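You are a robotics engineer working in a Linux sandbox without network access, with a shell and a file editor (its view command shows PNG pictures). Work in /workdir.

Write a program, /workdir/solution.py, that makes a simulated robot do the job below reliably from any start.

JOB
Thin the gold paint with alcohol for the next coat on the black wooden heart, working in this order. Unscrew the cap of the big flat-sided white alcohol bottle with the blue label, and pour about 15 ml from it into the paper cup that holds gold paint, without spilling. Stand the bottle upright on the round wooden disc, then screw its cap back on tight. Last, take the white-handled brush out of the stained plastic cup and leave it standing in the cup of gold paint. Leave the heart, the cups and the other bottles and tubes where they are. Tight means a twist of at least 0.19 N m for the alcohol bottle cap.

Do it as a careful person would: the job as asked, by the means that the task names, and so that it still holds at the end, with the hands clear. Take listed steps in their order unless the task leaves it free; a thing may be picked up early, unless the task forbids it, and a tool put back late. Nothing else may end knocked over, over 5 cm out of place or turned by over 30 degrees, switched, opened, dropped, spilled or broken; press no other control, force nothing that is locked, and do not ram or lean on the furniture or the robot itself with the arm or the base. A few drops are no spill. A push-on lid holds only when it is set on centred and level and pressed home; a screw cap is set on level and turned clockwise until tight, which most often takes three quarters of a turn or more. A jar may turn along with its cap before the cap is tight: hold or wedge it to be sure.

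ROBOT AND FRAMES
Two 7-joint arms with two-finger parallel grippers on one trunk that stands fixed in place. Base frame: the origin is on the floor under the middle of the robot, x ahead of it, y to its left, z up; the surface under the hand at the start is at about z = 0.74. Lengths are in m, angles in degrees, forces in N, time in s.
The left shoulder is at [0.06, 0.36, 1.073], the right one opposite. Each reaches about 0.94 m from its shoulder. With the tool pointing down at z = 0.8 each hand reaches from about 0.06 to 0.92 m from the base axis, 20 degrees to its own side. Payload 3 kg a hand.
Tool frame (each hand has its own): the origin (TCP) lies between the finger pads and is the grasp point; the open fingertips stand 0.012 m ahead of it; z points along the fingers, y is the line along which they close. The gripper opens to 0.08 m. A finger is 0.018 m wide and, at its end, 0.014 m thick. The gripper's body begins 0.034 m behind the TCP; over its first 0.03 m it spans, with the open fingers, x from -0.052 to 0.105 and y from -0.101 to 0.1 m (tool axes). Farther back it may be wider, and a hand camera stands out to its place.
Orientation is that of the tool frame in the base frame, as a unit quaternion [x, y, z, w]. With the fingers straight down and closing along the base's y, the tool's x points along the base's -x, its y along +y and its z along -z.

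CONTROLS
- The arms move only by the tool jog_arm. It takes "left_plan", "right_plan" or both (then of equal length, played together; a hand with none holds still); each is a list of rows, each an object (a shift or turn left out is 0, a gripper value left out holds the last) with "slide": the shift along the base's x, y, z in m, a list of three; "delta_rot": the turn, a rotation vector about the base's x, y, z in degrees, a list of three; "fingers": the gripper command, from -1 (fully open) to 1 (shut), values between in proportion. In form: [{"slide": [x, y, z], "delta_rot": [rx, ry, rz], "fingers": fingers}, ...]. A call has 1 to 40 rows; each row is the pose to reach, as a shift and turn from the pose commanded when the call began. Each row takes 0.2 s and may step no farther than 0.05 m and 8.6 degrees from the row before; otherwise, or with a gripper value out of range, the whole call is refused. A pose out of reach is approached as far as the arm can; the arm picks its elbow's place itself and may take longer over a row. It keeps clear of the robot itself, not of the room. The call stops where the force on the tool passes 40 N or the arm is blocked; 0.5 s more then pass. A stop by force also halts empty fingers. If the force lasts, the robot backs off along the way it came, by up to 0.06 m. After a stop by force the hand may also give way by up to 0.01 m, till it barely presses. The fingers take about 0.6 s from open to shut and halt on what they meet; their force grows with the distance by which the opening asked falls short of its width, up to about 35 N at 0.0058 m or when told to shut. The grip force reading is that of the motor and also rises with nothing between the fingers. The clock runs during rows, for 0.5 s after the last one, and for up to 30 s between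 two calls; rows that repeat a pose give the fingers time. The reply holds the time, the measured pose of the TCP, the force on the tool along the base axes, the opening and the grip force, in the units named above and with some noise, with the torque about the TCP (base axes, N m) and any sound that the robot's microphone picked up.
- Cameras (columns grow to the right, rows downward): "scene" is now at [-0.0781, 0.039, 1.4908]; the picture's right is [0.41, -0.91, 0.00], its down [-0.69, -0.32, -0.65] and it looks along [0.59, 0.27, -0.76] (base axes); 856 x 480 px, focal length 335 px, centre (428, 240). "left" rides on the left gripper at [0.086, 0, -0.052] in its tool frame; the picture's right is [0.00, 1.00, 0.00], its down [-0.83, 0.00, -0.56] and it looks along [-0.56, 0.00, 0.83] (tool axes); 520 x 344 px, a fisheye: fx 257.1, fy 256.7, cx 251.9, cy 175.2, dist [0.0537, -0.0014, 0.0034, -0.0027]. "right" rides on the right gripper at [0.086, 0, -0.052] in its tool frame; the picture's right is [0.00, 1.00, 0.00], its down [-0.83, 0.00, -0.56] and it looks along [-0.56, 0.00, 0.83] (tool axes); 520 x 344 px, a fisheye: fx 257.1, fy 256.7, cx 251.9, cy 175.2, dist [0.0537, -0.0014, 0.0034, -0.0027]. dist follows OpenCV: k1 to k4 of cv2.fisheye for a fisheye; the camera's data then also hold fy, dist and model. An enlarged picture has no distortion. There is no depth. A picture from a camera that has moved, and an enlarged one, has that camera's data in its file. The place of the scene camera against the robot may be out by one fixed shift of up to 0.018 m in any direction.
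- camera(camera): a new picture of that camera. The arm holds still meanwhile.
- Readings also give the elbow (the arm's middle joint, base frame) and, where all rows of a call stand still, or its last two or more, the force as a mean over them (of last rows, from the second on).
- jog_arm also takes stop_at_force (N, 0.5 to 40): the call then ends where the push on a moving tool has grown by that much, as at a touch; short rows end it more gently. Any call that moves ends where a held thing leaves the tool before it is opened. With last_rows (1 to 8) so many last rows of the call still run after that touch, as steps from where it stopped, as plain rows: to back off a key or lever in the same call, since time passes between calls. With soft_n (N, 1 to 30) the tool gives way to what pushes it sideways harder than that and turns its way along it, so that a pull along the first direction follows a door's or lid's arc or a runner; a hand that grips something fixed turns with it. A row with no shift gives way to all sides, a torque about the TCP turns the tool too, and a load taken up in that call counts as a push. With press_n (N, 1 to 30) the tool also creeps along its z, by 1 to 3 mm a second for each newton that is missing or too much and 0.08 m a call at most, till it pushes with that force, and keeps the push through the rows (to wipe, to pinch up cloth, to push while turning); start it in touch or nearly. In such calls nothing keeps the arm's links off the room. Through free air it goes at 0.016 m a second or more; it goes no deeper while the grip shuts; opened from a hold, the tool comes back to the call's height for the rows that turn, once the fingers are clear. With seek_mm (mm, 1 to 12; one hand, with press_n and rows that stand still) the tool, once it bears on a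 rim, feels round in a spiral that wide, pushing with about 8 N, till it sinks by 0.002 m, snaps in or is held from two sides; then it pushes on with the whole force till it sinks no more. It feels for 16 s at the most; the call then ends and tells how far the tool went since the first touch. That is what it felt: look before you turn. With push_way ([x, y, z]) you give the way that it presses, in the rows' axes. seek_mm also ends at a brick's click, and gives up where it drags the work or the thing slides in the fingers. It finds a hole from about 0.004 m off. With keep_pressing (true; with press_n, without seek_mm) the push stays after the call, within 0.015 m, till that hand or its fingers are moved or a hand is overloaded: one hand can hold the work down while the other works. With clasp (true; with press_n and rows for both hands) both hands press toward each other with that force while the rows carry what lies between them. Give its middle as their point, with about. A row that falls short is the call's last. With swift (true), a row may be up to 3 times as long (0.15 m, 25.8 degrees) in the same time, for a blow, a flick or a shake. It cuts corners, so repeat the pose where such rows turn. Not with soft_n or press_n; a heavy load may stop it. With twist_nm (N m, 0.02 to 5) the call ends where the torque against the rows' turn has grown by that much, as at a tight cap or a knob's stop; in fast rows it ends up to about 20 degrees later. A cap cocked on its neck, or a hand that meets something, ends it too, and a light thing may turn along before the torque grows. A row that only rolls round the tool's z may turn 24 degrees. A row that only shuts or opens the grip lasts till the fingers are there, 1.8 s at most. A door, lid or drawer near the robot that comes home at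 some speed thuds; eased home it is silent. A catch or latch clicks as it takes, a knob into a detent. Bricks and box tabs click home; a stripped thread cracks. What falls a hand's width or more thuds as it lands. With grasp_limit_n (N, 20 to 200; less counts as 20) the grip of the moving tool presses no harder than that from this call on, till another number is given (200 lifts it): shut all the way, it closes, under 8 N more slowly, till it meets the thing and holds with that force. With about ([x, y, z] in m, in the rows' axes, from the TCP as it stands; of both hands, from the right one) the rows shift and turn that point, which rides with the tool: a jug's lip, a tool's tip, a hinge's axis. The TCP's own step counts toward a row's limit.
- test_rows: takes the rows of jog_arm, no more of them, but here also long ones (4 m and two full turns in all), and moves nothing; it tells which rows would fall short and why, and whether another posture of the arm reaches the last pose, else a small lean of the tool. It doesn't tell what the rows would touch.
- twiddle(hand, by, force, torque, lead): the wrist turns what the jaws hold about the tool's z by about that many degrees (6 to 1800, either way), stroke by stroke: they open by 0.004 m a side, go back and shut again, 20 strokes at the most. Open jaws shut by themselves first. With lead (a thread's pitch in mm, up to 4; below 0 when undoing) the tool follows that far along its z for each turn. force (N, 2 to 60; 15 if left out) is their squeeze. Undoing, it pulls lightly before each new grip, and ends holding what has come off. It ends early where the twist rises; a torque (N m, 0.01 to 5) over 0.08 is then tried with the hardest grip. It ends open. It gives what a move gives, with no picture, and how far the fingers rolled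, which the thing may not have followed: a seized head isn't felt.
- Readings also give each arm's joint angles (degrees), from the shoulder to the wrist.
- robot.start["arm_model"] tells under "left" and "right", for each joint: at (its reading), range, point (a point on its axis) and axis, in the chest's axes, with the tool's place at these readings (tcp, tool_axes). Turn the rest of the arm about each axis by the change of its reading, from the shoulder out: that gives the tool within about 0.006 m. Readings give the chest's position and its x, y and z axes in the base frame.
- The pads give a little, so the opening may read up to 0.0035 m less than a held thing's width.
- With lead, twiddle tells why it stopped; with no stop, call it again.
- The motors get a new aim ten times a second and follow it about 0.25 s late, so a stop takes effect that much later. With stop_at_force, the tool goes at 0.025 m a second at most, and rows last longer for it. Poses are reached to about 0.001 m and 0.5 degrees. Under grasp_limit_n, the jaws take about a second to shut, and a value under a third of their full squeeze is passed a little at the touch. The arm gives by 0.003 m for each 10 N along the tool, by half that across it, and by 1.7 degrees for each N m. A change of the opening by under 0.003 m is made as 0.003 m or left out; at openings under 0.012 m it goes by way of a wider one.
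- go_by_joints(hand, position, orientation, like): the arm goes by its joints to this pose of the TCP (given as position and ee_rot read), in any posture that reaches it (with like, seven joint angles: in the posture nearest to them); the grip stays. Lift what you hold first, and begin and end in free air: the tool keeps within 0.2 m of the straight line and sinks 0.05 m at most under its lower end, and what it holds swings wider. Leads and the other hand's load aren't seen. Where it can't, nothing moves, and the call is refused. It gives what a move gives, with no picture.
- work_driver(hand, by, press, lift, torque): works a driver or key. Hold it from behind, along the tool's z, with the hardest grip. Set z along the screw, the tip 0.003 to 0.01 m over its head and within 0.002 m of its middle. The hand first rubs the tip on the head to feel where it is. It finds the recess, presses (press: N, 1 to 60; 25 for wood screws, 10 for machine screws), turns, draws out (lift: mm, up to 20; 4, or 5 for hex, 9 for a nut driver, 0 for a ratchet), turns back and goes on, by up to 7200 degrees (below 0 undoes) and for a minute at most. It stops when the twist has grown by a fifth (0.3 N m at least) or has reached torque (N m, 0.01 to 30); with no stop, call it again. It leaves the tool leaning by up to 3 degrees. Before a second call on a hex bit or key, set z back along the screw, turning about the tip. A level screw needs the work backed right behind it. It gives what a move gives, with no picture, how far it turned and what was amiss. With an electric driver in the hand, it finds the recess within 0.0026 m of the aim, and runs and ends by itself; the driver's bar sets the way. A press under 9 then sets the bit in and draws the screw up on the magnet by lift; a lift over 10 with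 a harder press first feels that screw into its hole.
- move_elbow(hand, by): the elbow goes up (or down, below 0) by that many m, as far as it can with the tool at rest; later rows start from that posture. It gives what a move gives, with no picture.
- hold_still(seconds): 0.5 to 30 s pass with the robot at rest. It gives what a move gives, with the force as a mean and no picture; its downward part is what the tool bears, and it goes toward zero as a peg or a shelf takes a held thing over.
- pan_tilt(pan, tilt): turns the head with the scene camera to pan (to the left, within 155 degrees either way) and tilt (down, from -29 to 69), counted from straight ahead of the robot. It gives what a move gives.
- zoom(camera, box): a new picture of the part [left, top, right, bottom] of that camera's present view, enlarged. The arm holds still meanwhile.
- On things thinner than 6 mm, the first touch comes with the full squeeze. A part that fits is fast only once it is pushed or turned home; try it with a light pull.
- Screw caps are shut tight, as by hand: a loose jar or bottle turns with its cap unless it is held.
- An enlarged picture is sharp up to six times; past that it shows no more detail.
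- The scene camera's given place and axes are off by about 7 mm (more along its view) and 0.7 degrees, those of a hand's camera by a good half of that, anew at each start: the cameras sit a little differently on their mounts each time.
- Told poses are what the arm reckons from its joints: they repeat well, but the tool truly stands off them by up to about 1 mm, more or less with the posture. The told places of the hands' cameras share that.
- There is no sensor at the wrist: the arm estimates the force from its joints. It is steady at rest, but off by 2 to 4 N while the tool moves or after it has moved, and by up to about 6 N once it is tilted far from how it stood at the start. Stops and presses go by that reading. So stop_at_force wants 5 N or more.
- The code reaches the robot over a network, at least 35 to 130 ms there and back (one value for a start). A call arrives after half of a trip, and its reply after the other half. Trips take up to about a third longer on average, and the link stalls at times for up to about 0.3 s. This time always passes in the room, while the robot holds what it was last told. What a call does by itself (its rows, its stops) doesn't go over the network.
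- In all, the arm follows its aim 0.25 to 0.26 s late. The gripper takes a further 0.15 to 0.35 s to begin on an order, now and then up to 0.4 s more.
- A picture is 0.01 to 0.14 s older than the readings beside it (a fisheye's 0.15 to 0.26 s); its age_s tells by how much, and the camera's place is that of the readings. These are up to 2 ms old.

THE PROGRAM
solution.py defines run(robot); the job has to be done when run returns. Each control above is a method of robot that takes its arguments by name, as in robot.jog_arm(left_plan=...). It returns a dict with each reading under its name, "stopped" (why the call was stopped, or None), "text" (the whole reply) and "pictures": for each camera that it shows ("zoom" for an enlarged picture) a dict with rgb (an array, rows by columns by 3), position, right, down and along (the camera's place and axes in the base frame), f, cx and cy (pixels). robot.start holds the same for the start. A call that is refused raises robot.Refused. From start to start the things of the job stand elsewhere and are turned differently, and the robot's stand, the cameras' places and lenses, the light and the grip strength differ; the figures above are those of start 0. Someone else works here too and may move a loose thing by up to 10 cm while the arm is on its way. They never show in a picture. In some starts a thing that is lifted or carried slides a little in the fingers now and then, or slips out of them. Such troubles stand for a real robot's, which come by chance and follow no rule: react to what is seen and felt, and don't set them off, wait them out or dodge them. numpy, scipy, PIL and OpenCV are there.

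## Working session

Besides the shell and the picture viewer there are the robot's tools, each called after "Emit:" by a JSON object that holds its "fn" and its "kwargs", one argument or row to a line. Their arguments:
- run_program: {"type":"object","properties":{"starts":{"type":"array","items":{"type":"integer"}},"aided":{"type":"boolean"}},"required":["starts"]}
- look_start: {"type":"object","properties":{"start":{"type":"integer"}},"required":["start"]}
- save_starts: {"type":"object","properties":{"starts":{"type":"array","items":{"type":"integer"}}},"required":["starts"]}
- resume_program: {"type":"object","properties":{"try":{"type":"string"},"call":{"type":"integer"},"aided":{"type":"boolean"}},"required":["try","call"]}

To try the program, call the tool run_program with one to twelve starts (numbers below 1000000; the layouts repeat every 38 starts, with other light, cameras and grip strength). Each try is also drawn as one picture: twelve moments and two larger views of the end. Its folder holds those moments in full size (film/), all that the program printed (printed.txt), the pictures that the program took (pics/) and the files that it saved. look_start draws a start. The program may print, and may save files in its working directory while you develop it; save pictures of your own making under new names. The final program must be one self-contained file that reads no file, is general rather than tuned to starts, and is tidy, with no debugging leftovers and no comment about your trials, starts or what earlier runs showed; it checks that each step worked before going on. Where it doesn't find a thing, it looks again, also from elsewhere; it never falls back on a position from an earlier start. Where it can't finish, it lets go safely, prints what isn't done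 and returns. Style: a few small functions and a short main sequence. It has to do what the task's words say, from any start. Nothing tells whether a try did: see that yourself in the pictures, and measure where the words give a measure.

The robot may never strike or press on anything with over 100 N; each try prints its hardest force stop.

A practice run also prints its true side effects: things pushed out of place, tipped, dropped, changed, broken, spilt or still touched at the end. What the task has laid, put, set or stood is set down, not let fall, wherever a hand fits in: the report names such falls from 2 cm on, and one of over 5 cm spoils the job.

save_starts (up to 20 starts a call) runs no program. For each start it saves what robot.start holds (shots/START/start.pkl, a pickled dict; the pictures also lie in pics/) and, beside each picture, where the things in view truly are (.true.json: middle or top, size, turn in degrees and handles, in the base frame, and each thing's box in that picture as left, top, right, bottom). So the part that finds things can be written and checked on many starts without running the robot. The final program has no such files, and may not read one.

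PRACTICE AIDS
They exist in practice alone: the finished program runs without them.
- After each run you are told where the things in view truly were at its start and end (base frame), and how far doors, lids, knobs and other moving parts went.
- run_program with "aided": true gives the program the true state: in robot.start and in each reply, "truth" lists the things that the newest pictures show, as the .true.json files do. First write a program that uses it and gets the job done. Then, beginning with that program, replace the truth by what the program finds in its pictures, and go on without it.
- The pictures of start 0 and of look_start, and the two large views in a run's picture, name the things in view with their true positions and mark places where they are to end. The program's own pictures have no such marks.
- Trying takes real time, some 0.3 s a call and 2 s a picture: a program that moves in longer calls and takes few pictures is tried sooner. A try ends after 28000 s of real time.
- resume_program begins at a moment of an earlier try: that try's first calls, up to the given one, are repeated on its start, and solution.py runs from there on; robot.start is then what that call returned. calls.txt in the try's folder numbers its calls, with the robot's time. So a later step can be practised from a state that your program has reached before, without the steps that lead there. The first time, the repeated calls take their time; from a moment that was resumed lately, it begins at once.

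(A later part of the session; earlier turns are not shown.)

```bash
cd /workdir; ls; ls src dev dev/cache runs; wc -l src/*.py; cat src/10_base.py src/20_arm.py
```

```text
__pycache__
dev
pics
runs
shots
solution.py
src
start0
dev:
__pycache__
build.sh
cache
core.py
fake.py
harness.py
kin.py
lib.py
m0.png
m1.png
m2.png
mkcache.py
mont.py
replay.py
t_b2.py
t_brush.py
t_cal.py
t_det.py
t_find.py
t_fing.py
t_fing2.py
t_fit.py
t_h.py
t_map.py
t_p2.py
t_p3.py
t_p4.py
t_p5.py
t_plan.py
truth.py
util.py
world.npz
world.py
x_1.py
x_common.py
x_hand.py
x_survey.py

dev/cache:
38.pkl
38.png
41.pkl
41.png
43.pkl
43.png
46.pkl
46.png
47.pkl
47.png
51.pkl
51.png
55.pkl
55.png
61.pkl
61.png
64.pkl
64.png
69.pkl
69.png
74.pkl
74.png
75.pkl
75.png

runs:
003_start5
004_start13
005_start13
006_start13
007_start13
008_start13
009_start13
010_start13
011_start0
011_start23
011_start3
011_start31
012_start38
012_start41
012_start43
012_start46
012_start47
012_start51
012_start55
012_start61
012_start64
012_start69
012_start74
012_start75
013_start13
014_start51

src:
10_base.py
20_arm.py
25_view.py
28_things.py
29_calibrate.py
30_room.py
35_survey.py
40_handling.py
50_open.py
   77 src/10_base.py
  285 src/20_arm.py
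   88 src/25_view.py
  209 src/28_things.py
   55 src/29_calibrate.py
  109 src/30_room.py
   90 src/35_survey.py
   81 src/40_handling.py
   48 src/50_open.py
 1042 total
"""Thin the gold paint: open the alcohol bottle, pour 15 ml, stand it on the disc, cap it, move the brush.

The hand cameras survey the table, calibrate themselves on it and map what stands there.
Every reach is then planned against that map, and every step is checked by sight or touch.
"""
import copy
import functools
import itertools

import cv2
import numpy as np
from scipy import ndimage, optimize, spatial
from scipy.spatial.transform import Rotation

TABLE = 0.74
UP = np.array([0.0, 0.0, 1.0])
RNG = np.random.default_rng(0)


class Trouble(Exception):
    """A step could not be done."""


# ---------------------------------------------------------------- geometry

def unit(v):
    v = np.asarray(v, float)
    return v / (np.linalg.norm(v, axis=-1, keepdims=True) + 1e-12)


def turn(x=0.0, y=0.0, z=0.0):
    """The pose that turns by this rotation vector (degrees)."""
    return pose(rotation=Rotation.from_rotvec([x, y, z], degrees=True).as_matrix())


def pose(position=(0, 0, 0), rotation=np.eye(3)):
    T = np.eye(4)
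    T[:3, :3], T[:3, 3] = rotation, position
    return T


def apply(T, points):
    """Points (n, 3) carried by one pose or by a stack of poses."""
    return points @ np.swapaxes(T[..., :3, :3], -1, -2) + T[..., None, :3, 3]


def raised(T, height):
    return pose(UP * height) @ T


def difference(a, b):
    """Shift and rotation vector (degrees) that lead from pose a to pose b."""
    rotation = Rotation.from_matrix(b[:3, :3] @ a[:3, :3].T)
    return b[:3, 3] - a[:3, 3], rotation.as_rotvec(degrees=True)


def between(a, b, count):
    """count poses on the straight way from a (left out) to b."""
    shift, spin = difference(a, b)
    return [pose(a[:3, 3] + s * shift, turn(*s * spin)[:3, :3] @ a[:3, :3])
            for s in np.linspace(0, 1, count + 1)[1:]]


def slant(pitch, camera_up=True):
    """A tool that points along +x, pitch degrees below level, its jaws closing level."""
    return turn(y=90 + pitch) @ turn(z=180 * camera_up)


def ring(radius, height=0.0, count=32):
    a = np.linspace(0, 2 * np.pi, count, endpoint=False)
    return np.stack([radius * np.cos(a), radius * np.sin(a), np.full(count, height)], 1)


def ranked(scores, limit=None):
    """Indices of the finite scores, best first."""
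    order = np.argsort(-scores)
    return order[np.isfinite(scores[order])][:limit]


# ---------------------------------------------------------------- the arms

CAMERA = pose([0.086, 0, -0.052]) @ turn(y=-34.25) @ turn(z=90)   # in the tool frame
# Balls that cover the hand: x, y, z in the tool frame, and radius.
HAND = np.array([(0, y, z, 0.024) for z in (-0.056, -0.092) for y in np.linspace(-0.083, 0.083, 7)]
                + [(0, 0, z, 0.048) for z in (-0.135, -0.175, -0.215, -0.255)]
                + [(-0.039, y, z, 0.018) for y in (-0.0105, 0.0105) for z in (-0.0525, -0.0735)]
                + [(0.092, 0, -0.065, 0.021), (0.058, 0, -0.082, 0.013), (0, -0.065, -0.132, 0.028), (0, 0.075, -0.118, 0.02)])
# Balls that cover the links: at a joint, then so far along two joint axes, and radius.
LINKS = [(1, 1, 0.06, 2, 0, 0.08), (1, 1, -0.06, 2, 0, 0.08), (2, 1, 0, 2, 0, 0.07),
         (3, 3, 0.055, 4, 0, 0.072), (3, 3, -0.055, 4, 0, 0.072),
         (4, 4, 0.37, 5, 0, 0.065), (4, 4, 0.30, 5, 0, 0.062), (4, 4, 0.24, 5, 0.005, 0.06),
         (4, 4, 0.18, 5, 0.045, 0.052), (4, 4, 0.12, 5, 0.072, 0.046), (4, 4, 0.06, 5, 0.082, 0.05),
         (4, 4, 0, 5, 0.075, 0.062), (4, 4, 0, 5, 0.01, 0.058)]
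FINGER = [(0.007, 0.005, 0.012), (0.011, -0.007, 0.014), (0.019, -0.02, 0.016), (0.024, -0.032, 0.016)]
NO_LOAD = np.zeros((0, 4))
OPEN = 0.08


class Arm:
    """One arm: its kinematics, its clearance from the room, and its moves."""

    def __init__(self, robot, state, side, room):
        self.robot, self.state, self.side, self.room = robot, state, side, room
        self.sign = 1 if side == 'left' else -1
        model, chest = state['arm_model'][side], np.array(state['chest position'])
        self.zero = np.array(model['at'])
        self.low, self.high = np.array(model['range']).T
        self.points, self.axes = model['point'] + chest, unit(model['axis'])
        self.tool = pose(model['tcp'] + chest, Rotation.from_matrix(np.transpose(model['tool_axes'])).as_matrix())
        self.column = np.array([(*self.points[0, :2], z, 0.095) for z in np.arange(TABLE + 0.05, 1.1, 0.07)])
        self.other = None
        self.held = None
        self.grasp = np.eye(4)       # pose of what the hand holds, in the tool frame
        self.mount = np.eye(4)       # true pose of the hand camera in its nominal frame

    def read(self, name):
        return np.array(self.state[f'{self.side}_{name}'])

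    @property
    def joints(self):
        return self.read('joint angles')

    @property
    def pose(self):
        return pose(self.read('position'), Rotation.from_quat(self.read('ee_rot')).as_matrix())

    @property
    def load(self):
        return NO_LOAD if self.held is None else self.held.carried(self.grasp)

    def forward(self, q):
        """Tool poses, joint points and joint axes for the postures q (n, 7)."""
        angles = np.radians(np.atleast_2d(q) - self.zero)[:, :, None, None]
        R, t = np.tile(np.eye(3), (len(angles), 1, 1)), np.zeros((len(angles), 3))
        points, axes = np.empty((2, len(angles), 7, 3))
        for i, (point, axis) in enumerate(zip(self.points, self.axes)):
            K = np.cross(np.eye(3), axis)
            points[:, i], axes[:, i] = R @ point + t, R @ axis
            R = R @ (np.eye(3) + np.sin(angles[:, i]) * K + (1 - np.cos(angles[:, i])) * (K @ K))
            t = points[:, i] - R @ point
        T = np.tile(np.eye(4), (len(angles), 1, 1))
        T[:, :3, :3], T[:, :3, 3] = R, t
        return T @ self.tool, points, axes

    def solve(self, q, error, rows=slice(0, 6), rounds=6):
        """Least joint steps, as the robot takes them, that cancel these rows of error(tool poses)."""
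        for _ in range(rounds):
            T, points, axes = self.forward(q)
            J = np.concatenate([np.cross(axes, T[:, None, :3, 3] - points), axes], 2)[:, :, rows]
            e = error(T)
            gram = J.transpose(0, 2, 1) @ J + 1e-4 * np.eye(J.shape[2])
            step = np.degrees(J @ np.linalg.solve(gram, e[..., None]))[..., 0]
            q = np.clip(q + step / np.maximum(1, np.abs(step).max(1, keepdims=True) / 25), self.low, self.high)
        return q, np.abs(e).max(1) < 0.002

    def inverse(self, goals, q, rounds=6):
        def error(T):
            spin = Rotation.from_matrix(goals[:, :3, :3] @ T[:, :3, :3].transpose(0, 2, 1))
            return np.concatenate([goals[:, :3, 3] - T[:, :3, 3], spin.as_rotvec()], 1)
        return self.solve(q, error, rounds=rounds)

    def balls(self, q, opening=None, load=None):
        """Centres (n, k, 3) and radii (k) of balls over the links, the hand and its load, in that order."""
        half = (self.read('opening') if opening is None else opening) / 2
        fingers = [(0, s * (half + y), z, 0.012) for s in (-1, 1) for y, z in ((0.006, 0.003), (0.017, -0.021))]
        carried = np.vstack([HAND, fingers, self.load if load is None else load])
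        T, points, axes = self.forward(q)
        links = [points[:, j] + s * axes[:, a] + t * axes[:, b] for j, a, s, b, t, _ in LINKS]
        centres = np.concatenate([np.stack(links, 1), apply(T, carried[:, :3])], 1)
        return centres, np.concatenate([[link[-1] for link in LINKS], carried[:, 3]])

    def outline(self):
        """Balls (base frame) that cover what the hand camera sees of its own fingers."""
        half = self.read('opening') / 2
        balls = np.array([(0, s * (half + y), z, r) for s in (-1, 1) for y, z, r in FINGER])
        return np.column_stack([apply(self.pose, balls[:, :3]), balls[:, 3]])

    def bulk(self, q=None, **how):
        """Balls (base frame) that cover the arm in these postures, or in its present one."""
        centres, radii = self.balls(self.joints if q is None else q, **how)
        return np.column_stack([centres.reshape(-1, 3), np.tile(radii, len(centres))])

    def clearance(self, q, opening=None, load=None, skip=(), partner=None, exact=False):
        """How far each posture keeps from the room (but for the things in skip) and from the robot.

        partner holds the balls to assume for the other arm. In exact moves the hand may come nearer."""
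        centres, radii = self.balls(q, opening, load)
        body = len(LINKS) + len(HAND)
        rest = np.vstack([self.other.column, self.other.bulk() if partner is None else partner])
        gaps = ball_distance(centres, rest) - radii
        gaps[:, 2:] = np.minimum(gaps[:, 2:], self.room.distance(centres[:, 2:], [*skip, self.held, self.other.held]) - radii[2:])
        gaps[:, 8:] = np.minimum(gaps[:, 8:], ball_distance(centres[:, 8:], self.column) - radii[8:] - 0.01)
        gaps[:, len(LINKS):] *= 1 + 0.3 * exact
        gaps[:, body:body + 4] *= 1 + 1.5 * exact
        return np.minimum(gaps.min(1), (centres[:, :body, 2] - radii[:body] - TABLE).min(1) * (1 + 1.5 * exact))

    def postures(self, paths, need=0.01, seeds=20, start=None, **how):
        """For each path of tool poses (c, m, 4, 4), the score of the best way along it, and its postures.

        The score grows with the clearance and with the room left in the joints; -inf means no way.
        With start, that posture is the only one to begin from."""
        paths = np.asarray(paths)
        seeds = seeds if start is None else 1
        q = RNG.uniform(self.low, self.high, (len(paths), seeds, 7)) * [.6, .9, .7, 1, 1, .9, 1]
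        q[:, :, 3], q[:, 0] = 110, self.joints if start is None else start
        which = np.repeat(np.arange(len(paths)), seeds)
        q, alive = self.inverse(paths[which, 0], q.reshape(-1, 7), 22)
        ways, score = np.repeat(q[:, None], paths.shape[1], 1), np.full(len(q), np.inf)
        for step in range(paths.shape[1]):
            i = np.flatnonzero(alive)
            if not len(i):
                break
            last = ways[i, step - 1]
            ways[i, step], reached = self.inverse(paths[which[i], step], last, 5)
            q = ways[i, step]
            room = np.minimum(np.minimum(q - self.low, self.high - q).min(1), 2 * (q[:, 3] - 29))
            gap = self.clearance(q, exact=True, **how)
            alive[i] = reached & (gap > need) & (room > 4) & (np.abs(q - last).max(1) < 35)
            score[i] = np.minimum(score[i], np.minimum(gap / 0.03, 1) + 0.6 * np.minimum(room / 25, 1))
        score = np.where(alive, score - 0.0006 * np.abs(ways[:, 0] - self.joints).sum(1), -np.inf)
        best = score.reshape(-1, seeds).argmax(1) + seeds * np.arange(len(paths))
        return score[best], ways[best]

    def vantages(self, target, bearings=range(0, 360, 30), slopes=(55, 70), reaches=(0.28, 0.38), partner=None):
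        """Postures, with their scores, in which the hand camera has a free sight of the target."""
        offsets = np.array([(turn(z=bearing) @ turn(y=-slope))[:3, 0] * reach
                            for bearing, slope, reach in itertools.product(bearings, slopes, reaches)])
        lines = target + np.linspace(0.35, 1, 12)[:, None] * offsets[:, None]
        partner = self.other.bulk() if partner is None else partner
        free = np.minimum(self.room.distance(lines), ball_distance(lines, partner)).min(1)
        tools = aimed(target + offsets, target)
        scores, ways = self.postures(tools[:, None], need=0.015, seeds=3, partner=partner)
        return scores + np.repeat(np.where(free > 0.01, np.minimum(free / 0.04, 1), -np.inf), len(tools) // len(free)), ways

    def route(self, goal, upright=None, count=24):
        """Postures that lead clear of everything to the posture goal, or None.

        upright is a direction in the tool frame that has to keep pointing up."""
        ends = np.array([self.joints, goal])
        heights = self.forward(ends)[0][:, 2, 3]
        s = np.linspace(0, 1, count)
        need = np.minimum(0.025, self.clearance(ends) - 0.002)
        need = np.minimum(0.025, np.minimum(need[0] + 0.1 * s, need[1] + 0.1 * (1 - s)))
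        for tries, spread in ((12, 10), (120, 45), (400, 80)):
            bend = np.linspace(0, 1, tries)[:, None, None] * np.sin(np.pi * s)[:, None]
            q = ends[0] + np.outer(s, ends[1] - ends[0]) + bend * RNG.normal(0, spread, (tries, 1, 7))
            z = (np.interp(s, [0, 1], heights) + bend[..., 0] * RNG.uniform(0, 0.3, (tries, 1))).ravel()

            def error(T):
                lean = [] if upright is None else np.cross(T[:, :3, :3] @ upright, UP).T[:2]
                return np.column_stack([z - T[:, 2, 3], *lean])
            q, ok = self.solve(q.reshape(-1, 7), error, slice(2, 3 if upright is None else 5), 10)
            ok &= self.clearance(q) > np.tile(need, tries)
            q = q.reshape(tries, count, 7)
            q[:, -1] = goal
            steps = np.abs(np.diff(q, axis=1)).max(2)
            good = ok.reshape(tries, count)[:, 1:-1].all(1) & (steps.max(1) < 22)
            if good.any():
                return q[np.where(good, steps.sum(1), np.inf).argmin()]
        return None

    def call(self, control, **arguments):
        reply = getattr(self.robot, control)(**arguments)
        self.state.update(reply)
        if self.held is not None:
            self.held.pose = self.pose @ self.grasp
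        return reply

    def follow(self, route, upright=None):
        """Drive along a route in hops short enough to stay on it."""
        tools, at = self.forward(route)[0], 0

        def straight(end):
            line = self.forward(np.linspace(route[at], route[end], end - at + 1))[0]
            stray = np.abs(line - tools[at:end + 1]).max(0)
            return stray[:3, 3].max() < 0.008 and stray[:3, :3].max() < (0.1 if upright is None else 0.05)
        while at < len(route) - 1:
            at = next(end for end in range(len(route) - 1, at, -1) if end == at + 1 or straight(end))
            reply = self.call('go_by_joints', hand=self.side, position=tools[at, :3, 3].tolist(),
                              orientation=Rotation.from_matrix(tools[at, :3, :3]).as_quat().tolist(),
                              like=route[at].tolist())
            if reply['stopped']:
                raise Trouble(f'the {self.side} arm was stopped on its way: {reply["stopped"]}')

    def travel(self, scores, ways):
        """Go to the start of the best of these ways that can be reached; tells which."""
        upright = None if self.held is None else self.pose[2, :3]
        for i in ranked(scores, 8):
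            route = self.route(ways[i, 0], upright)
            if route is not None:
                try:
                    self.follow(route, upright)
                    return i
                except self.robot.Refused:
                    continue
        raise Trouble(f'the {self.side} arm finds no clear way')

    def move(self, *goals, speed=0.1, spin=25, opening=None, **options):
        """Straight moves through the goals at speed (m/s) and spin (degrees/s); tells why it stopped."""
        poses = [self.pose]
        for goal in goals:
            shift, angle = map(np.linalg.norm, difference(poses[-1], goal))
            poses += between(poses[-1], goal, int(np.ceil(max(shift / speed, angle / spin, 0.01) / 0.2)))
        grip = {} if opening is None else {'fingers': 1 - 2 * opening / OPEN}
        for i in range(0, len(poses) - 1, 40):
            steps = [difference(poses[i], p) for p in poses[i + 1:i + 41]]
            rows = [{'slide': s.tolist(), 'delta_rot': r.tolist(), **grip} for s, r in steps]
            stopped = self.call('jog_arm', **{f'{self.side}_plan': rows}, **options)['stopped']
            if stopped:
                return stopped
        return None

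    def grip(self, opening, **options):
        """Set the jaws (0 shuts them); tells how far open they then are."""
        self.call('jog_arm', **{f'{self.side}_plan': [{'fingers': 1 - 2 * opening / OPEN}]}, **options)
        return float(self.read('opening'))

    def hold(self, thing):
        """Count the thing, as it now lies, as part of the hand."""
        self.held, self.grasp = thing, np.linalg.inv(self.pose) @ thing.pose

    def release(self, opening):
        self.held = None
        self.grip(opening)

    def lower(self, depth):
        """Sink by depth at most, till the hand or its load bears on something; tells whether it did."""
        goal = raised(self.pose, -depth)
        for _ in range(4):
            height = self.pose[2, 3]
            stopped = self.move(goal, speed=0.01, stop_at_force=6)
            if not stopped or height - self.pose[2, 3] < 0.002:
                break
        return bool(stopped)

    def picture(self):
        self.call('hold_still', seconds=0.5)
        return View(self.robot.camera(camera=self.side)['pictures'][self.side], self)

    def park(self):
        if self.sign * self.pose[1, 3] > 0.49 and self.pose[2, 3] > 1.19 and self.pose[0, 3] < 0.43:
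            return
        spots = [pose([x, self.sign * y, z]) @ turn(z=yaw) @ slant(90, False)
                 for x, y, z in ((0.36, 0.56, 1.2), (0.42, 0.5, 1.25)) for yaw in range(-180, 180, 45)]
        self.travel(*self.postures(np.array(spots)[:, None]))


def aimed(eyes, targets, rolls=range(0, 360, 30)):
    """Tool poses that put the hand camera at each eye, facing its target, in each of the rolls."""
    eyes, targets = np.broadcast_arrays(np.atleast_2d(eyes), targets)
    along = unit(targets - eyes)
    right = unit(np.cross(along, [0.6, 0.8, 0]))
    cameras = np.array([pose(*p) for p in zip(eyes, np.stack([right, np.cross(along, right), along], 2))])
    tools = np.array([turn(z=roll) @ turn(x=-10) @ np.linalg.inv(CAMERA) for roll in rolls])
    return (cameras[:, None] @ tools).reshape(-1, 4, 4)


def ball_distance(points, balls):
    """Distance of each point from the nearest of the balls (m, 4)."""
    parts = np.array_split(points.reshape(-1, 3), points.size * len(balls) // 6000000 + 1)
    gaps = [(spatial.distance.cdist(part, balls[:, :3]) - balls[:, 3]).min(1) for part in parts]
    return np.concatenate(gaps).reshape(points.shape[:-1])
```

```bash
cd /workdir; cat src/25_view.py src/28_things.py
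```

```text
# ---------------------------------------------------------------- pictures

def blur(image, sigma):
    return cv2.GaussianBlur(image, (0, 0), sigma)


class View:
    """A picture of a hand camera, and the way between its pixels and the base frame."""

    def __init__(self, picture, arm):
        self.arm, self.tool = arm, arm.pose
        axes = Rotation.from_matrix(np.column_stack([picture[k] for k in ('right', 'down', 'along')]))
        self.nominal = pose(picture['position'], axes.as_matrix())
        self.focal = np.array([picture['f'], picture.get('fy') or picture['f']])
        self.centre = np.array([picture['cx'], picture['cy']]) - 0.5
        self.lens = np.array(picture['dist']) if picture.get('model') == 'fisheye' else None
        self.develop(picture['rgb'])
        self.clear = self.unhidden()

    def develop(self, rgb):
        self.colour = np.ascontiguousarray(rgb, np.float32)
        self.grey = self.colour.mean(2)
        self.soft = blur(self.colour, 0.7 if self.lens is not None else 1.0)

    @property
    def pose(self):
        return self.nominal @ self.arm.mount

    @property
    def eye(self):
        return self.pose[:3, 3]

    def project(self, points):
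        T = self.pose
        local = (points - T[:3, 3]) @ T[:3, :3]
        across = np.hypot(local[..., 0], local[..., 1]) + 1e-9
        angle = np.minimum(np.arctan2(across, local[..., 2]), 1.5)
        reach = np.tan(angle) if self.lens is None else angle * np.polyval([*self.lens[::-1], 1], angle ** 2)
        return self.centre + self.focal * local[..., :2] * (reach / across)[..., None]

    def bearings(self, pixels):
        """Directions of these pixels in the camera's own frame."""
        flat = (pixels - self.centre) / self.focal
        reach = np.linalg.norm(flat, axis=-1, keepdims=True) + 1e-9
        angle = np.arctan(reach)
        for _ in range(0 if self.lens is None else 8):
            angle = reach / np.polyval([*self.lens[::-1], 1], angle ** 2)
        return np.concatenate([flat / reach * np.sin(angle), np.cos(angle)], -1)

    def sample(self, image, points):
        """What image holds where the points (n, m, 3) appear; 0 outside the picture."""
        return cv2.remap(image, self.project(points).astype(np.float32), None, cv2.INTER_LINEAR)

    def enlarged(self, point, radius):
        """A new, enlarged picture of what lies within radius of the point."""
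        size = np.array(self.grey.shape[::-1])
        half = np.clip(self.focal[0] * radius / np.linalg.norm(point - self.eye), 44, size.min() / 2 - 1)
        middle = np.clip(self.project(point), half, size - half)
        box = [int(v) for v in (*middle - half, *middle + half)]
        return View(self.arm.robot.zoom(camera=self.arm.side, box=box)['pictures']['zoom'], self.arm)

    def papery(self):
        """1 where the picture is bright and has no colour of its own."""
        light = blur(self.colour, 1)
        return ((light.min(2) > 0.8 * light.max(2)) & (light.mean(2) > 0.7 * np.percentile(self.grey, 95))
                & (light.mean(2) > 130)).astype(np.float32)

    def balanced(self):
        """The picture's colours as shares of the paper's white."""
        paper = self.colour[self.papery() * self.clear > 0]
        return self.soft / (np.median(paper, 0) if len(paper) > 500 else np.float32(200))

    def unhidden(self):
        """1 where neither the robot nor the lens's rim covers the room."""
        mask = np.zeros(self.grey.shape, np.uint8)
        mask[2:-2, 2:-2] = 1
        if self.lens is not None:
            mask[self.bearings(np.moveaxis(np.indices(mask.shape)[::-1], 0, -1))[..., 2] < 0.52] = 0
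        for *centre, radius in np.vstack([self.arm.other.bulk(load=NO_LOAD) + [0, 0, 0, 0.004], self.arm.outline()]):
            along = unit(centre - self.eye)
            if along @ self.pose[:3, 2] > 0.3:
                across = unit(np.cross(along, [0.3, 0.5, 0.1]))
                edge = centre + ring(radius, count=12) @ [across, np.cross(along, across), along]
                cv2.fillConvexPoly(mask, np.clip(self.project(edge), -9999, 9999).astype(np.int32), 0)
        return mask.astype(np.float32)


# ---------------------------------------------------------------- the things of the job

def slab(half_x, half_y, corner, height):
    """A level rectangle with rounded corners."""
    round_part = ring(corner, height, 24) @ turn(z=7.5)[:3, :3]
    return round_part + np.sign(round_part) * [half_x - corner, half_y - corner, 0]


def drum(radius, low, high):
    return np.vstack([ring(radius, low), ring(radius, high)])


class Thing:
    """A thing of known shape. Its outlines in a picture are those of its convex parts."""

    parts = ()           # point sets in the thing's own frame
    solids = ()          # upright blocks that hold it: half sizes x and y, corner radius, foot, top
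    balls = NO_LOAD      # balls that cover it while it is carried
    free = (0, 1)        # what a fit may change: shifts x, y, z, then turns about x, y, z
    circle = None        # radius and height of the level circle by which it is spotted
    floor = TABLE        # the height of what it stands on
    yaws = (0,)          # the turns in which it looks different

    def __init__(self, where=np.eye(4)):
        self.pose = where

    @property
    def place(self):
        return self.pose[:3, 3]

    def carried(self, grasp):
        return np.column_stack([apply(grasp, self.balls[:, :3]), self.balls[:, 3]])

    def distance(self, points):
        local, gaps = (points - self.place) @ self.pose[:3, :3], []
        for half_x, half_y, corner, foot, top in self.solids:
            out = np.maximum(np.abs(local - UP * (foot + top) / 2) - [half_x - corner, half_y - corner, (top - foot) / 2], 0)
            gaps.append(np.hypot(np.maximum(np.hypot(out[..., 0], out[..., 1]) - corner, 0), out[..., 2]))
        return np.min(gaps, 0)

    def outline(self, view, count=48):
        """Points (own frame) on the outlines that this view shows, and the outlines' normals in the picture."""
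        points, normals, covers = [], [], []
        for part in self.parts:
            pixels = view.project(apply(self.pose, part)).astype(np.float32)
            hull = cv2.convexHull(pixels, returnPoints=False)[:, 0]
            hull = np.append(hull, hull[0])
            run = np.append(0, np.cumsum(np.linalg.norm(np.diff(pixels[hull], axis=0), axis=1)))
            steps = np.linspace(0, run[-1], count, endpoint=False)
            on = np.stack([np.interp(steps, run, column) for column in part[hull].T], 1)
            pixels = view.project(apply(self.pose, on))
            shown = [all(cv2.pointPolygonTest(cover, tuple(p), True) < -1 for cover in covers) for p in pixels]
            points.append(on[shown])
            normals.append(unit(np.roll(pixels, 1, 0) - np.roll(pixels, -1, 0))[shown, ::-1] * [-1, 1])
            if np.ptp(part[:, 2]) > 0:
                covers.append(pixels.astype(np.float32))
        return np.vstack(points), np.vstack(normals)

    def edges(self, view, reach):
        """Outline points, their normals, the nearest good edge of each within reach (m), and its weight."""
        points, normals = self.outline(view)
        pixels = view.project(apply(self.pose, points))
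        scale = view.focal[0] / np.linalg.norm(self.place - view.eye)
        step = max(0.5, reach * scale / 12)
        span = np.arange(-15, 16) * step
        lines = (pixels[:, None] + span[:, None] * normals[:, None]).astype(np.float32)
        seen = cv2.remap(view.clear, lines, None, cv2.INTER_NEAREST).min(1) > 0
        profile = cv2.remap(view.soft, lines, None, cv2.INTER_LINEAR)
        slope = np.linalg.norm(ndimage.gaussian_filter1d(profile, 1, axis=1, order=1, mode='nearest'), axis=2)
        slope /= min(step, 1) * (profile.mean((1, 2))[:, None] + 20)
        peak = (slope == ndimage.maximum_filter1d(slope, 3, axis=1))
        merit = (peak * slope / (slope + 0.06) * np.exp(-0.5 * (span / max(reach * scale * 0.6, 1.2)) ** 2))[:, 1:-1]
        best, rows = merit.argmax(1) + 1, np.arange(len(points))
        a, b, c = (slope[rows, best + k] for k in (-1, 0, 1))
        offset = span[best] + step * ((c - a) / np.maximum(4 * b - 2 * a - 2 * c, 1e-6)).clip(-1, 1)
        weight = b ** 2 / (b ** 2 + 0.02 ** 2) * (merit.max(1) > 0)
        return points[seen], normals[seen], (pixels + offset[:, None] * normals)[seen], weight[seen], scale

    def choose(self, poses, views):
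        """Take the one of these poses in which the outlines meet the most edges."""
        def support(where):
            self.pose = where
            return np.concatenate([self.edges(view, 0.002)[3] for view in views] + [np.zeros(20)]).mean()
        self.pose = max(poses, key=support)

    def fit(self, views, reach=0.006, free=None):
        """Move the thing till its outlines lie on edges of the views; tells what share of them then does."""
        free, share = list(free or self.free), 0.0
        for reach in np.geomspace(reach, 0.001, 6):
            found = [(view, *self.edges(view, reach)) for view in views]
            weight = np.concatenate([f[4] for f in found])
            if len(weight) < 12:
                return 0.0

            def moved(x):
                change = np.zeros(6)
                change[free] = x
                return self.pose @ pose(change[:3] / 1000) @ turn(*change[3:])

            def misses(x):
                T = moved(x)
                return np.concatenate([((view.project(apply(T, points)) - edge) * normals).sum(1)
                                       / max(reach * scale / 3, 0.5) for view, points, normals, edge, _, scale in found])
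            x = optimize.least_squares(lambda x: np.append(misses(x) * weight, x / 10), np.zeros(len(free)),
                                       loss='cauchy', max_nfev=8).x
            share = np.mean(weight * (np.abs(misses(x)) < 1.5))
            self.pose = moved(x)
        return share

    def examine(self, views, place):
        """Fit the thing to the views, standing near this place; tells how well it fits."""
        heading = np.degrees(np.arctan2(self.pose[1, 0], self.pose[0, 0]))
        self.choose([pose(place) @ turn(z=heading + yaw) for yaw in self.yaws], views)
        return self.fit(views, 0.004)


class Pads(Thing):
    """The dark pads of the open fingers."""
    CORNERS = np.array([(6.5, 40, 12), (6.5, 50.5, 12), (9.3, 48.8, -4.2), (9.3, 40, -4.2)]) / 1000
    parts = [np.vstack([CORNERS, CORNERS * [-1, 1, 1]])]
    parts += [parts[0] * [1, -1, 1]]
    free = (0, 1, 2)


class Disc(Thing):
    name = 'wooden disc'
    parts = [ring(0.05, 0.006)]
    solids = [(0.05, 0.05, 0.05, 0, 0.006)]
    circle = (0.05, 0.006)

    def coloured(self, red, green, blue):
        return red > 0.55 and 0.12 < 1 - blue / red < 0.5


class Cup(Thing):
    name = 'cup of gold paint'
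    parts = [ring(0.0255, 0.055)]
    solids = [(0.0285, 0.0285, 0.0285, 0, 0.056)]
    circle = (0.0255, 0.055)

    def coloured(self, red, green, blue):
        return red < 0.8 and red - blue > 0.35 * red and green - blue > 0.12 * red


class Brush(Thing):
    """Its frame begins at the tip of the hairs and runs up the black ferrule and the white handle."""
    name = 'brush'
    parts = [np.vstack([drum(0.0039, 0.085, 0.14), ring(0.003, 0.069), ring(0.002, 0.16)]), drum(0.0027, 0.044, 0.069)]
    solids = [(0.004, 0.004, 0.004, 0, 0.16)]
    balls = np.array([(0, 0, z, 0.006) for z in np.arange(0.004, 0.16, 0.014)])
    free = (0, 1, 2, 3, 4)

    def likeness(self, views):
        """How much brighter the handle shows than the ferrule."""
        axis = apply(self.pose, np.outer([0.052, 0.06, 0.086, 0.1, 0.115, 0.13], UP))[None]
        light = np.median([view.sample(view.balanced, axis)[0].min(1) for view in views], 0)
        return light[2:].min() - light[:2].min()

    def lean_in(self, cup, views):
        """Find the brush leaning on the rim of this cup; tells how well it shows there."""
        poses = [pose(cup.place) @ turn(z=bearing) @ cup.rest for bearing in range(0, 360, 4)]
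        self.choose(sorted(poses, key=lambda where: Brush(where).likeness(views))[-12:], views)
        return min(self.fit(views, 0.003), self.likeness(views))


class Tumbler(Thing):
    name = 'stained cup with the brush'
    parts = [ring(0.0272, 0.061)]
    solids = [(0.028, 0.028, 0.028, 0, 0.062)]
    circle = (0.0272, 0.061)
    rest = pose([-0.014, 0, 0.0047]) @ turn(y=30)     # how a brush leans in it

    def __init__(self, brush):
        super().__init__()
        self.brush = brush

    def coloured(self, red, green, blue):
        return 0.3 < red < 0.9 and 0.65 * red < green < 1.05 * red and blue > 0.9 * green

    def examine(self, views, place):
        return min(super().examine(views, place), self.brush.lean_in(self, views))


class Cap(Thing):
    name = 'cap'
    parts = [ring(0.0138, 0.015), drum(0.0145, 0, 0.014)]
    solids = [(0.0145, 0.0145, 0.0145, 0, 0.015)]
    balls = np.array([(0, 0, 0.0075, 0.016)])
    circle = (0.0142, 0.014)

    def coloured(self, red, green, blue):
        return min(red, green, blue) > max(0.6, 0.85 * max(red, green, blue))


class Bottle(Thing):
    name = 'alcohol bottle'
    BODY = np.vstack([slab(0.038, 0.0255, 0.01, 0.004), slab(0.038, 0.0255, 0.01, 0.125), ring(0.013, 0.148)])
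    CAPPED = [part + 0.154 * UP for part in Cap.parts] + [BODY]
    OPEN = [ring(0.0115, 0.166), drum(0.0125, 0.15, 0.166), BODY]
    parts = CAPPED
    solids = [(0.038, 0.0255, 0.01, 0, 0.128), (0.027, 0.02, 0.012, 0.128, 0.143), (0.0145, 0.0145, 0.0145, 0.143, 0.169)]
    balls = np.array([(x, y, z, 0.013) for x in (-0.026, 0, 0.026) for y in (-0.0135, 0.0135)
                      for z in np.linspace(0.011, 0.117, 6)] + [(0, 0, 0.128, 0.022), (0, 0, 0.156, 0.014)])
    free = (0, 1, 5)
    circle = (0.0142, 0.168)
    yaws = range(-90, 90, 10)
    coloured = Cap.coloured
```

```bash
cd /workdir; cat src/29_calibrate.py src/30_room.py src/35_survey.py
```

```text
# ---------------------------------------------------------------- calibration of the hand cameras

def pad_sighting(views):
    """Where the TCP is told to be and where the finger pads show it, both from the camera."""
    view = copy.copy(views[0])
    view.develop(np.percentile([v.colour for v in views], 75, axis=0))
    view.clear = np.ones_like(view.clear)
    points, normals = Pads(view.tool).outline(view)
    shifts = np.array(list(itertools.product(np.arange(-0.015, 0.016, 0.0015), repeat=3)))
    pixels = view.project(apply(view.tool, points + shifts[:, None]))
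    dark, bright = (cv2.remap(np.log(view.grey + 20), (pixels + k * normals).astype(np.float32), None, cv2.INTER_LINEAR)
                    for k in (-3, 3))
    pads = Pads(view.tool @ pose(shifts[(bright - dark).sum(1).argmax()]))
    pads.fit([view], 0.002)
    return apply(np.linalg.inv(view.pose), np.array([view.tool[:3, 3], pads.place]))


def matched_rays(views):
    """For pairs of views, the bearings of the features that show in both."""
    sift, found, pairs = cv2.SIFT_create(contrastThreshold=0.02), [], []
    for view in views:
        large, mask = (cv2.resize(a.astype(np.uint8), None, fx=2, fy=2) for a in (view.grey, view.clear))
        keys, looks = sift.detectAndCompute(large, mask)
        if len(keys) > 8:
            found.append((view, view.bearings(cv2.KeyPoint_convert(keys) / 2 - 0.375), looks))
    for (a, rays_a, looks_a), (b, rays_b, looks_b) in itertools.combinations(found, 2):
        if 0.1 < np.linalg.norm(a.eye - b.eye) < 0.5:
            i = np.array([(m.queryIdx, m.trainIdx) for m, n in cv2.BFMatcher().knnMatch(looks_a, looks_b, 2)
                          if m.distance < 0.75 * n.distance], int).reshape(-1, 2)
            pairs.append((a, b, rays_a[i[:, 0]], rays_b[i[:, 1]]))
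    return pairs


def calibrate(views, arms):
    """Find how the cameras truly sit: their place from the pads, their turn from matched features."""
    sightings = [pad_sighting([view for view in views if view.arm is arm]) for arm in arms]
    pairs = matched_rays(views)

    def misses(x):
        for arm, (told, seen), spin in zip(arms, sightings, x.reshape(-1, 3)):
            arm.mount = pose(told) @ turn(*spin) @ pose(-seen)
        out = []
        for a, b, rays_a, rays_b in pairs:
            p, q, base = rays_a @ a.pose[:3, :3].T, rays_b @ b.pose[:3, :3].T, b.eye - a.eye
            m, n = np.cross(base, p), np.cross(base, q)
            out.append(np.degrees((m * q).sum(1) / np.sqrt((m * m + n * n).sum(1))))
        return np.concatenate(out)

    x = np.zeros(3 * len(arms))
    for gate in (1.5, 0.5, 0.25):
        near = np.abs(misses(x)) < gate
        x = optimize.least_squares(lambda x: np.append(misses(x)[near], x / 10), x, loss='cauchy', f_scale=gate / 5).x
    misses(x)


# ---------------------------------------------------------------- the map of the room

def level_grid(centre, reach, height, step=0.002):
    a = np.arange(-reach, reach + step / 2, step)
    return np.stack(np.broadcast_arrays(centre[0] + a[:, None], centre[1] + a, height), -1)


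def stereo(views, step=0.002):
    """Points on the edges that three nearby views show, found by sweeping a level plane."""
    eye, flats = views[0].eye, []
    grid = level_grid(eye, 0.62, TABLE, step)
    for view in views:
        flat = np.log(view.sample(view.colour, grid) + 12).mean(2)
        clear = cv2.erode(view.sample(view.clear, grid), np.ones((11, 11)))
        flats.append((blur(flat, 0.8) - blur(flat, 3), clear))
    first, seen = flats[0]
    energy, gains = blur(first * first, 2.2), np.arange(0.3, 2.5, 0.025)
    match = np.zeros((len(gains), *first.shape), np.float32)
    for (k, gain), (view, images) in itertools.product(enumerate(gains), zip(views[1:], flats[1:])):
        base = view.eye - eye
        scale = (view.eye[2] - TABLE) / (eye[2] - TABLE + base[2] * gain)
        x, y = base[:2] * (1 - scale * gain) / step + (1 - scale) * (len(grid) - 1) / 2
        other, clear = (cv2.warpAffine(image, np.array([[scale, 0, y], [0, scale, x]]), first.shape,
                                       flags=cv2.INTER_LINEAR | cv2.WARP_INVERSE_MAP) for image in images)
        match[k] += clear * blur(first * other, 2.2) / np.sqrt(energy * blur(other * other, 2.2) + 1e-12) / 2
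    best = match.argmax(0).clip(1, len(gains) - 2)[None]
    a, b, c = (np.take_along_axis(match, best + k, 0)[0] for k in (-1, 0, 1))
    for k in range(-4, 5):
        np.put_along_axis(match, (best + k).clip(0, len(gains) - 1), -1, 0)
    gain = gains[best[0]] + 0.025 * ((c - a) / np.maximum(4 * b - 2 * a - 2 * c, 1e-6)).clip(-1, 1)
    good = (b > 0.85) & (1 - match.max(0) > 2.5 * (1 - b)) & (seen > 0.99)
    good &= (energy > 0.004 ** 2) & (first ** 2 > 0.5 * energy)
    return eye + (grid - eye)[good] / gain[good][:, None]


def sights(stations, points):
    """How many of the stations have each point (n, m, 3) in all their views."""
    return sum(np.min([view.sample(view.clear, points) for view in views], 0) for views in stations)


def agreed(stations):
    """The stereo points that another station found as well, or that no other one could see."""
    clouds, kept = [stereo(views) for views in stations], []
    for i, cloud in enumerate(clouds):
        others = spatial.cKDTree(np.vstack(clouds[:i] + clouds[i + 1:]))
        shared = np.isfinite(others.query(cloud, [4], distance_upper_bound=0.012)[0][:, 0])
        rest = stations[:i] + stations[i + 1:]
        alone = np.concatenate([sights(rest, part[None])[0] for part in np.array_split(cloud, 9)]) < 0.5
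        kept.append(cloud[shared | alone])
    return np.vstack(kept)


class Room:
    """Distance to what stands on and round the table: a height map, and shapes for the things of the job."""

    STEP = 0.006
    CELLS = level_grid([0.6, 0], 0.96, TABLE, STEP)
    UNSEEN = 1.0

    def __init__(self):
        self.things = []
        self.paper = np.zeros(self.CELLS.shape[:2], bool)
        self.set_height(np.full(self.paper.shape, self.UNSEEN))

    def index(self, points):
        return (points - self.CELLS[0, 0])[..., :3] / self.STEP

    def set_height(self, height):
        self.height = height
        levels = np.arange(TABLE, 1.15, self.STEP)
        solid = (levels < height[..., None]) & (height[..., None] > TABLE + 0.014)
        self.field = (ndimage.distance_transform_edt(~solid) * self.STEP).astype(np.float32)

    def distance(self, points, skip=()):
        gap = ndimage.map_coordinates(self.field, np.moveaxis(self.index(points), -1, 0), order=1, mode='nearest')
        for thing in self.things:
            if thing not in skip:
                gap = np.minimum(gap, thing.distance(points))
        return gap

    def survey(self, stations):
        """Map what the stations show."""
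        self.points = agreed(stations)
        seen = sum(views[0].sample(views[0].clear, self.CELLS) for views in stations)
        self.white = sum(views[0].sample(views[0].clear * views[0].papery(), self.CELLS) for views in stations)
        self.paper = (self.white > 0.6 * seen) & (seen > 1.5)
        self.known = sights(stations, self.CELLS + 0.18 * UP) > 0.5
        self.erase(*self.things)

    def erase(self, *things):
        """Leave these things out of the height map, for their own shapes stand for them."""
        for thing in things:
            self.points = self.points[thing.distance(self.points) > 0.012]
            self.white[thing.distance(self.CELLS) < 0.012] = 1
        i, j = self.index(self.points).round().astype(int).clip(0, len(self.paper) - 1).T[:2]
        top = np.zeros(self.paper.shape)
        np.maximum.at(top, (i, j), np.maximum(self.points[:, 2], TABLE))
        top[(self.white > 0.5) & (top == 0)] = TABLE
        nearest = ndimage.distance_transform_edt(top == 0, return_distances=False, return_indices=True)
        height = np.where(top > 0, top, ndimage.maximum_filter(top, 5)[tuple(nearest)])
        self.set_height(np.where(self.known, height, np.maximum(height, self.UNSEEN)))

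    def spots(self, radius, skip=()):
        """Places on the bare table with this much room round them."""
        bare = ndimage.distance_transform_edt(self.paper) * self.STEP > min(radius, 0.06)
        places = self.CELLS[::7, ::7][bare[::7, ::7]]
        return places[self.distance(places + 0.02 * UP, skip) > radius]


# ---------------------------------------------------------------- finding the things

def station(arm):
    """Three pictures from places a little apart."""
    home, views = arm.pose, [arm.picture()]
    for shift in ([-0.05, 0, 0], [0, 0.05 * arm.sign * np.sign(0.36 - arm.sign * home[1, 3]), 0]):
        arm.move(pose(shift) @ home, speed=0.25)
        views.append(arm.picture())
    return views


def tour(arm, count=9):
    """Stations that between them show all that this arm reaches, each part several times."""
    cells = level_grid([0.64, arm.sign * 0.3], 0.44, TABLE + 0.17, 0.04).reshape(-1, 3)
    cells = cells[np.linalg.norm(cells - arm.points[0], axis=1) < 1.08]
    eyes = np.array([(x, arm.sign * y, 1.24) for x in (0.28, 0.46, 0.64, 0.8) for y in (0.1, 0.32, 0.54)])
    leans = np.vstack([np.zeros(3), ring(0.2, count=6)]) - 0.5 * UP
    tools = aimed(np.repeat(eyes, len(leans), 0), (eyes[:, None] + leans).reshape(-1, 3), range(0, 360, 45))
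    scores, postures = arm.postures(tools[:, None], need=0.02, seeds=4)
    probe = arm.picture()
    shown = probe.sample(cv2.erode(probe.clear, np.ones((41, 41))), apply(probe.tool @ np.linalg.inv(tools), cells))
    shown *= np.linalg.norm(cells - (tools @ CAMERA)[:, None, :3, 3], axis=2) < 0.5
    wanted, stations = np.ones(len(cells)), []
    for _ in range(count):
        gain = shown @ wanted
        i = arm.travel(0.15 * scores + gain / gain[np.isfinite(scores)].max(), postures)
        stations.append(station(arm))
        wanted *= 1 - 0.7 * shown[i]
        scores[np.abs(tools - tools[i]).max((1, 2)) < 0.4] -= 2
    return stations


def circles(views, radius, height, centre, reach, step=0.002):
    """Where level circles of this radius show at this height: places, strengths and the colours within."""
    grid = level_grid(centre, reach, height, step)
    total = np.zeros((*grid.shape[:2], 6), np.float32)
    for view in views:
        weight = cv2.erode(view.sample(view.clear, grid), np.ones((5, 5)))
        weight *= (np.linalg.norm(grid - view.eye, axis=2) < 1.45 * (view.eye[2] - height)) / (view.eye[2] - height)
        flat = view.sample(view.balanced, grid)
        gx, gy = (cv2.Sobel(np.log(flat + 0.1), cv2.CV_32F, *d, scale=1 / 8) for d in ((0, 1), (1, 0)))
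        power = (gx * gx + gy * gy).sum(2) + 0.015 ** 2
        slopes = [(gx * gx - gy * gy).sum(2) / power, (2 * gx * gy).sum(2) / power]
        total += weight[..., None] * np.dstack([np.ones_like(power), *slopes, flat])
    x, y, _ = np.moveaxis(level_grid([0, 0], round(radius / step + 3) * step, 0, step), 2, 0)
    rim, angle = np.exp(-0.5 * ((np.hypot(x, y) - radius) / step * 1.5) ** 2), 2 * np.arctan2(y, x)
    seen, a, b = (cv2.filter2D(total[..., i], -1, k * rim / rim.sum())
                  for i, k in enumerate((1, np.cos(angle), np.sin(angle))))
    strength = (a + b) / (np.maximum(seen, 0) + 3)
    within = cv2.filter2D(total, -1, 1.0 * (np.hypot(x, y) < 0.7 * radius))
    peaks = (strength == ndimage.maximum_filter(strength, 9)) & (strength > 0.15)
    order = np.argsort(-strength[peaks])
    return grid[peaks][order], strength[peaks][order], (within[peaks][:, 3:] / within[peaks][:, :1])[order]


def find(thing, views, centre, reach):
    """Place the thing where these views show it, within reach of centre; tells whether they do."""
    radius, height = thing.circle
    height = height + thing.floor
    spots = [(place, strength) for place, strength, colour in zip(*circles(views, radius, height, centre, reach + radius))
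             if thing.coloured(*colour) and np.linalg.norm((place - centre)[:2]) < reach]
    results = []
    for place, strength in spots[:8]:
        if strength > 0.6 * spots[0][1]:
            shown = [view for view in views if view.sample(view.clear, place[None, None]) > 0.5]
            near = sorted(shown or views, key=lambda view: np.linalg.norm(view.eye - place))[:8]
            trial = copy.deepcopy(thing)
            share = trial.examine(near, place - UP * thing.circle[1])
            results.append((share * strength, share, near, place))
    _, share, near, place = max(results, key=lambda result: result[0], default=(0, 0, None, None))
    return share > 0.4 and thing.examine(near, place - UP * thing.circle[1]) > 0


def survey(arms, things):
    """Look the table over with both hand cameras; find the things and map the rest."""
    stations, missing = [], things
    for _ in range(2):
        fresh = []
        for arm in arms:
            arm.other.park()
            fresh += tour(arm)
        stations += fresh
        calibrate([views[0] for views in fresh], arms)
        views = [view for views in fresh for view in views[:2]]
        missing = [thing for thing in missing if not find(thing, views, np.array([0.62, 0, 0]), 0.64)]
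        if not missing:
            return arms[0].room.survey(stations)
    raise Trouble(f'the {missing[0].name} is nowhere to be seen')
```

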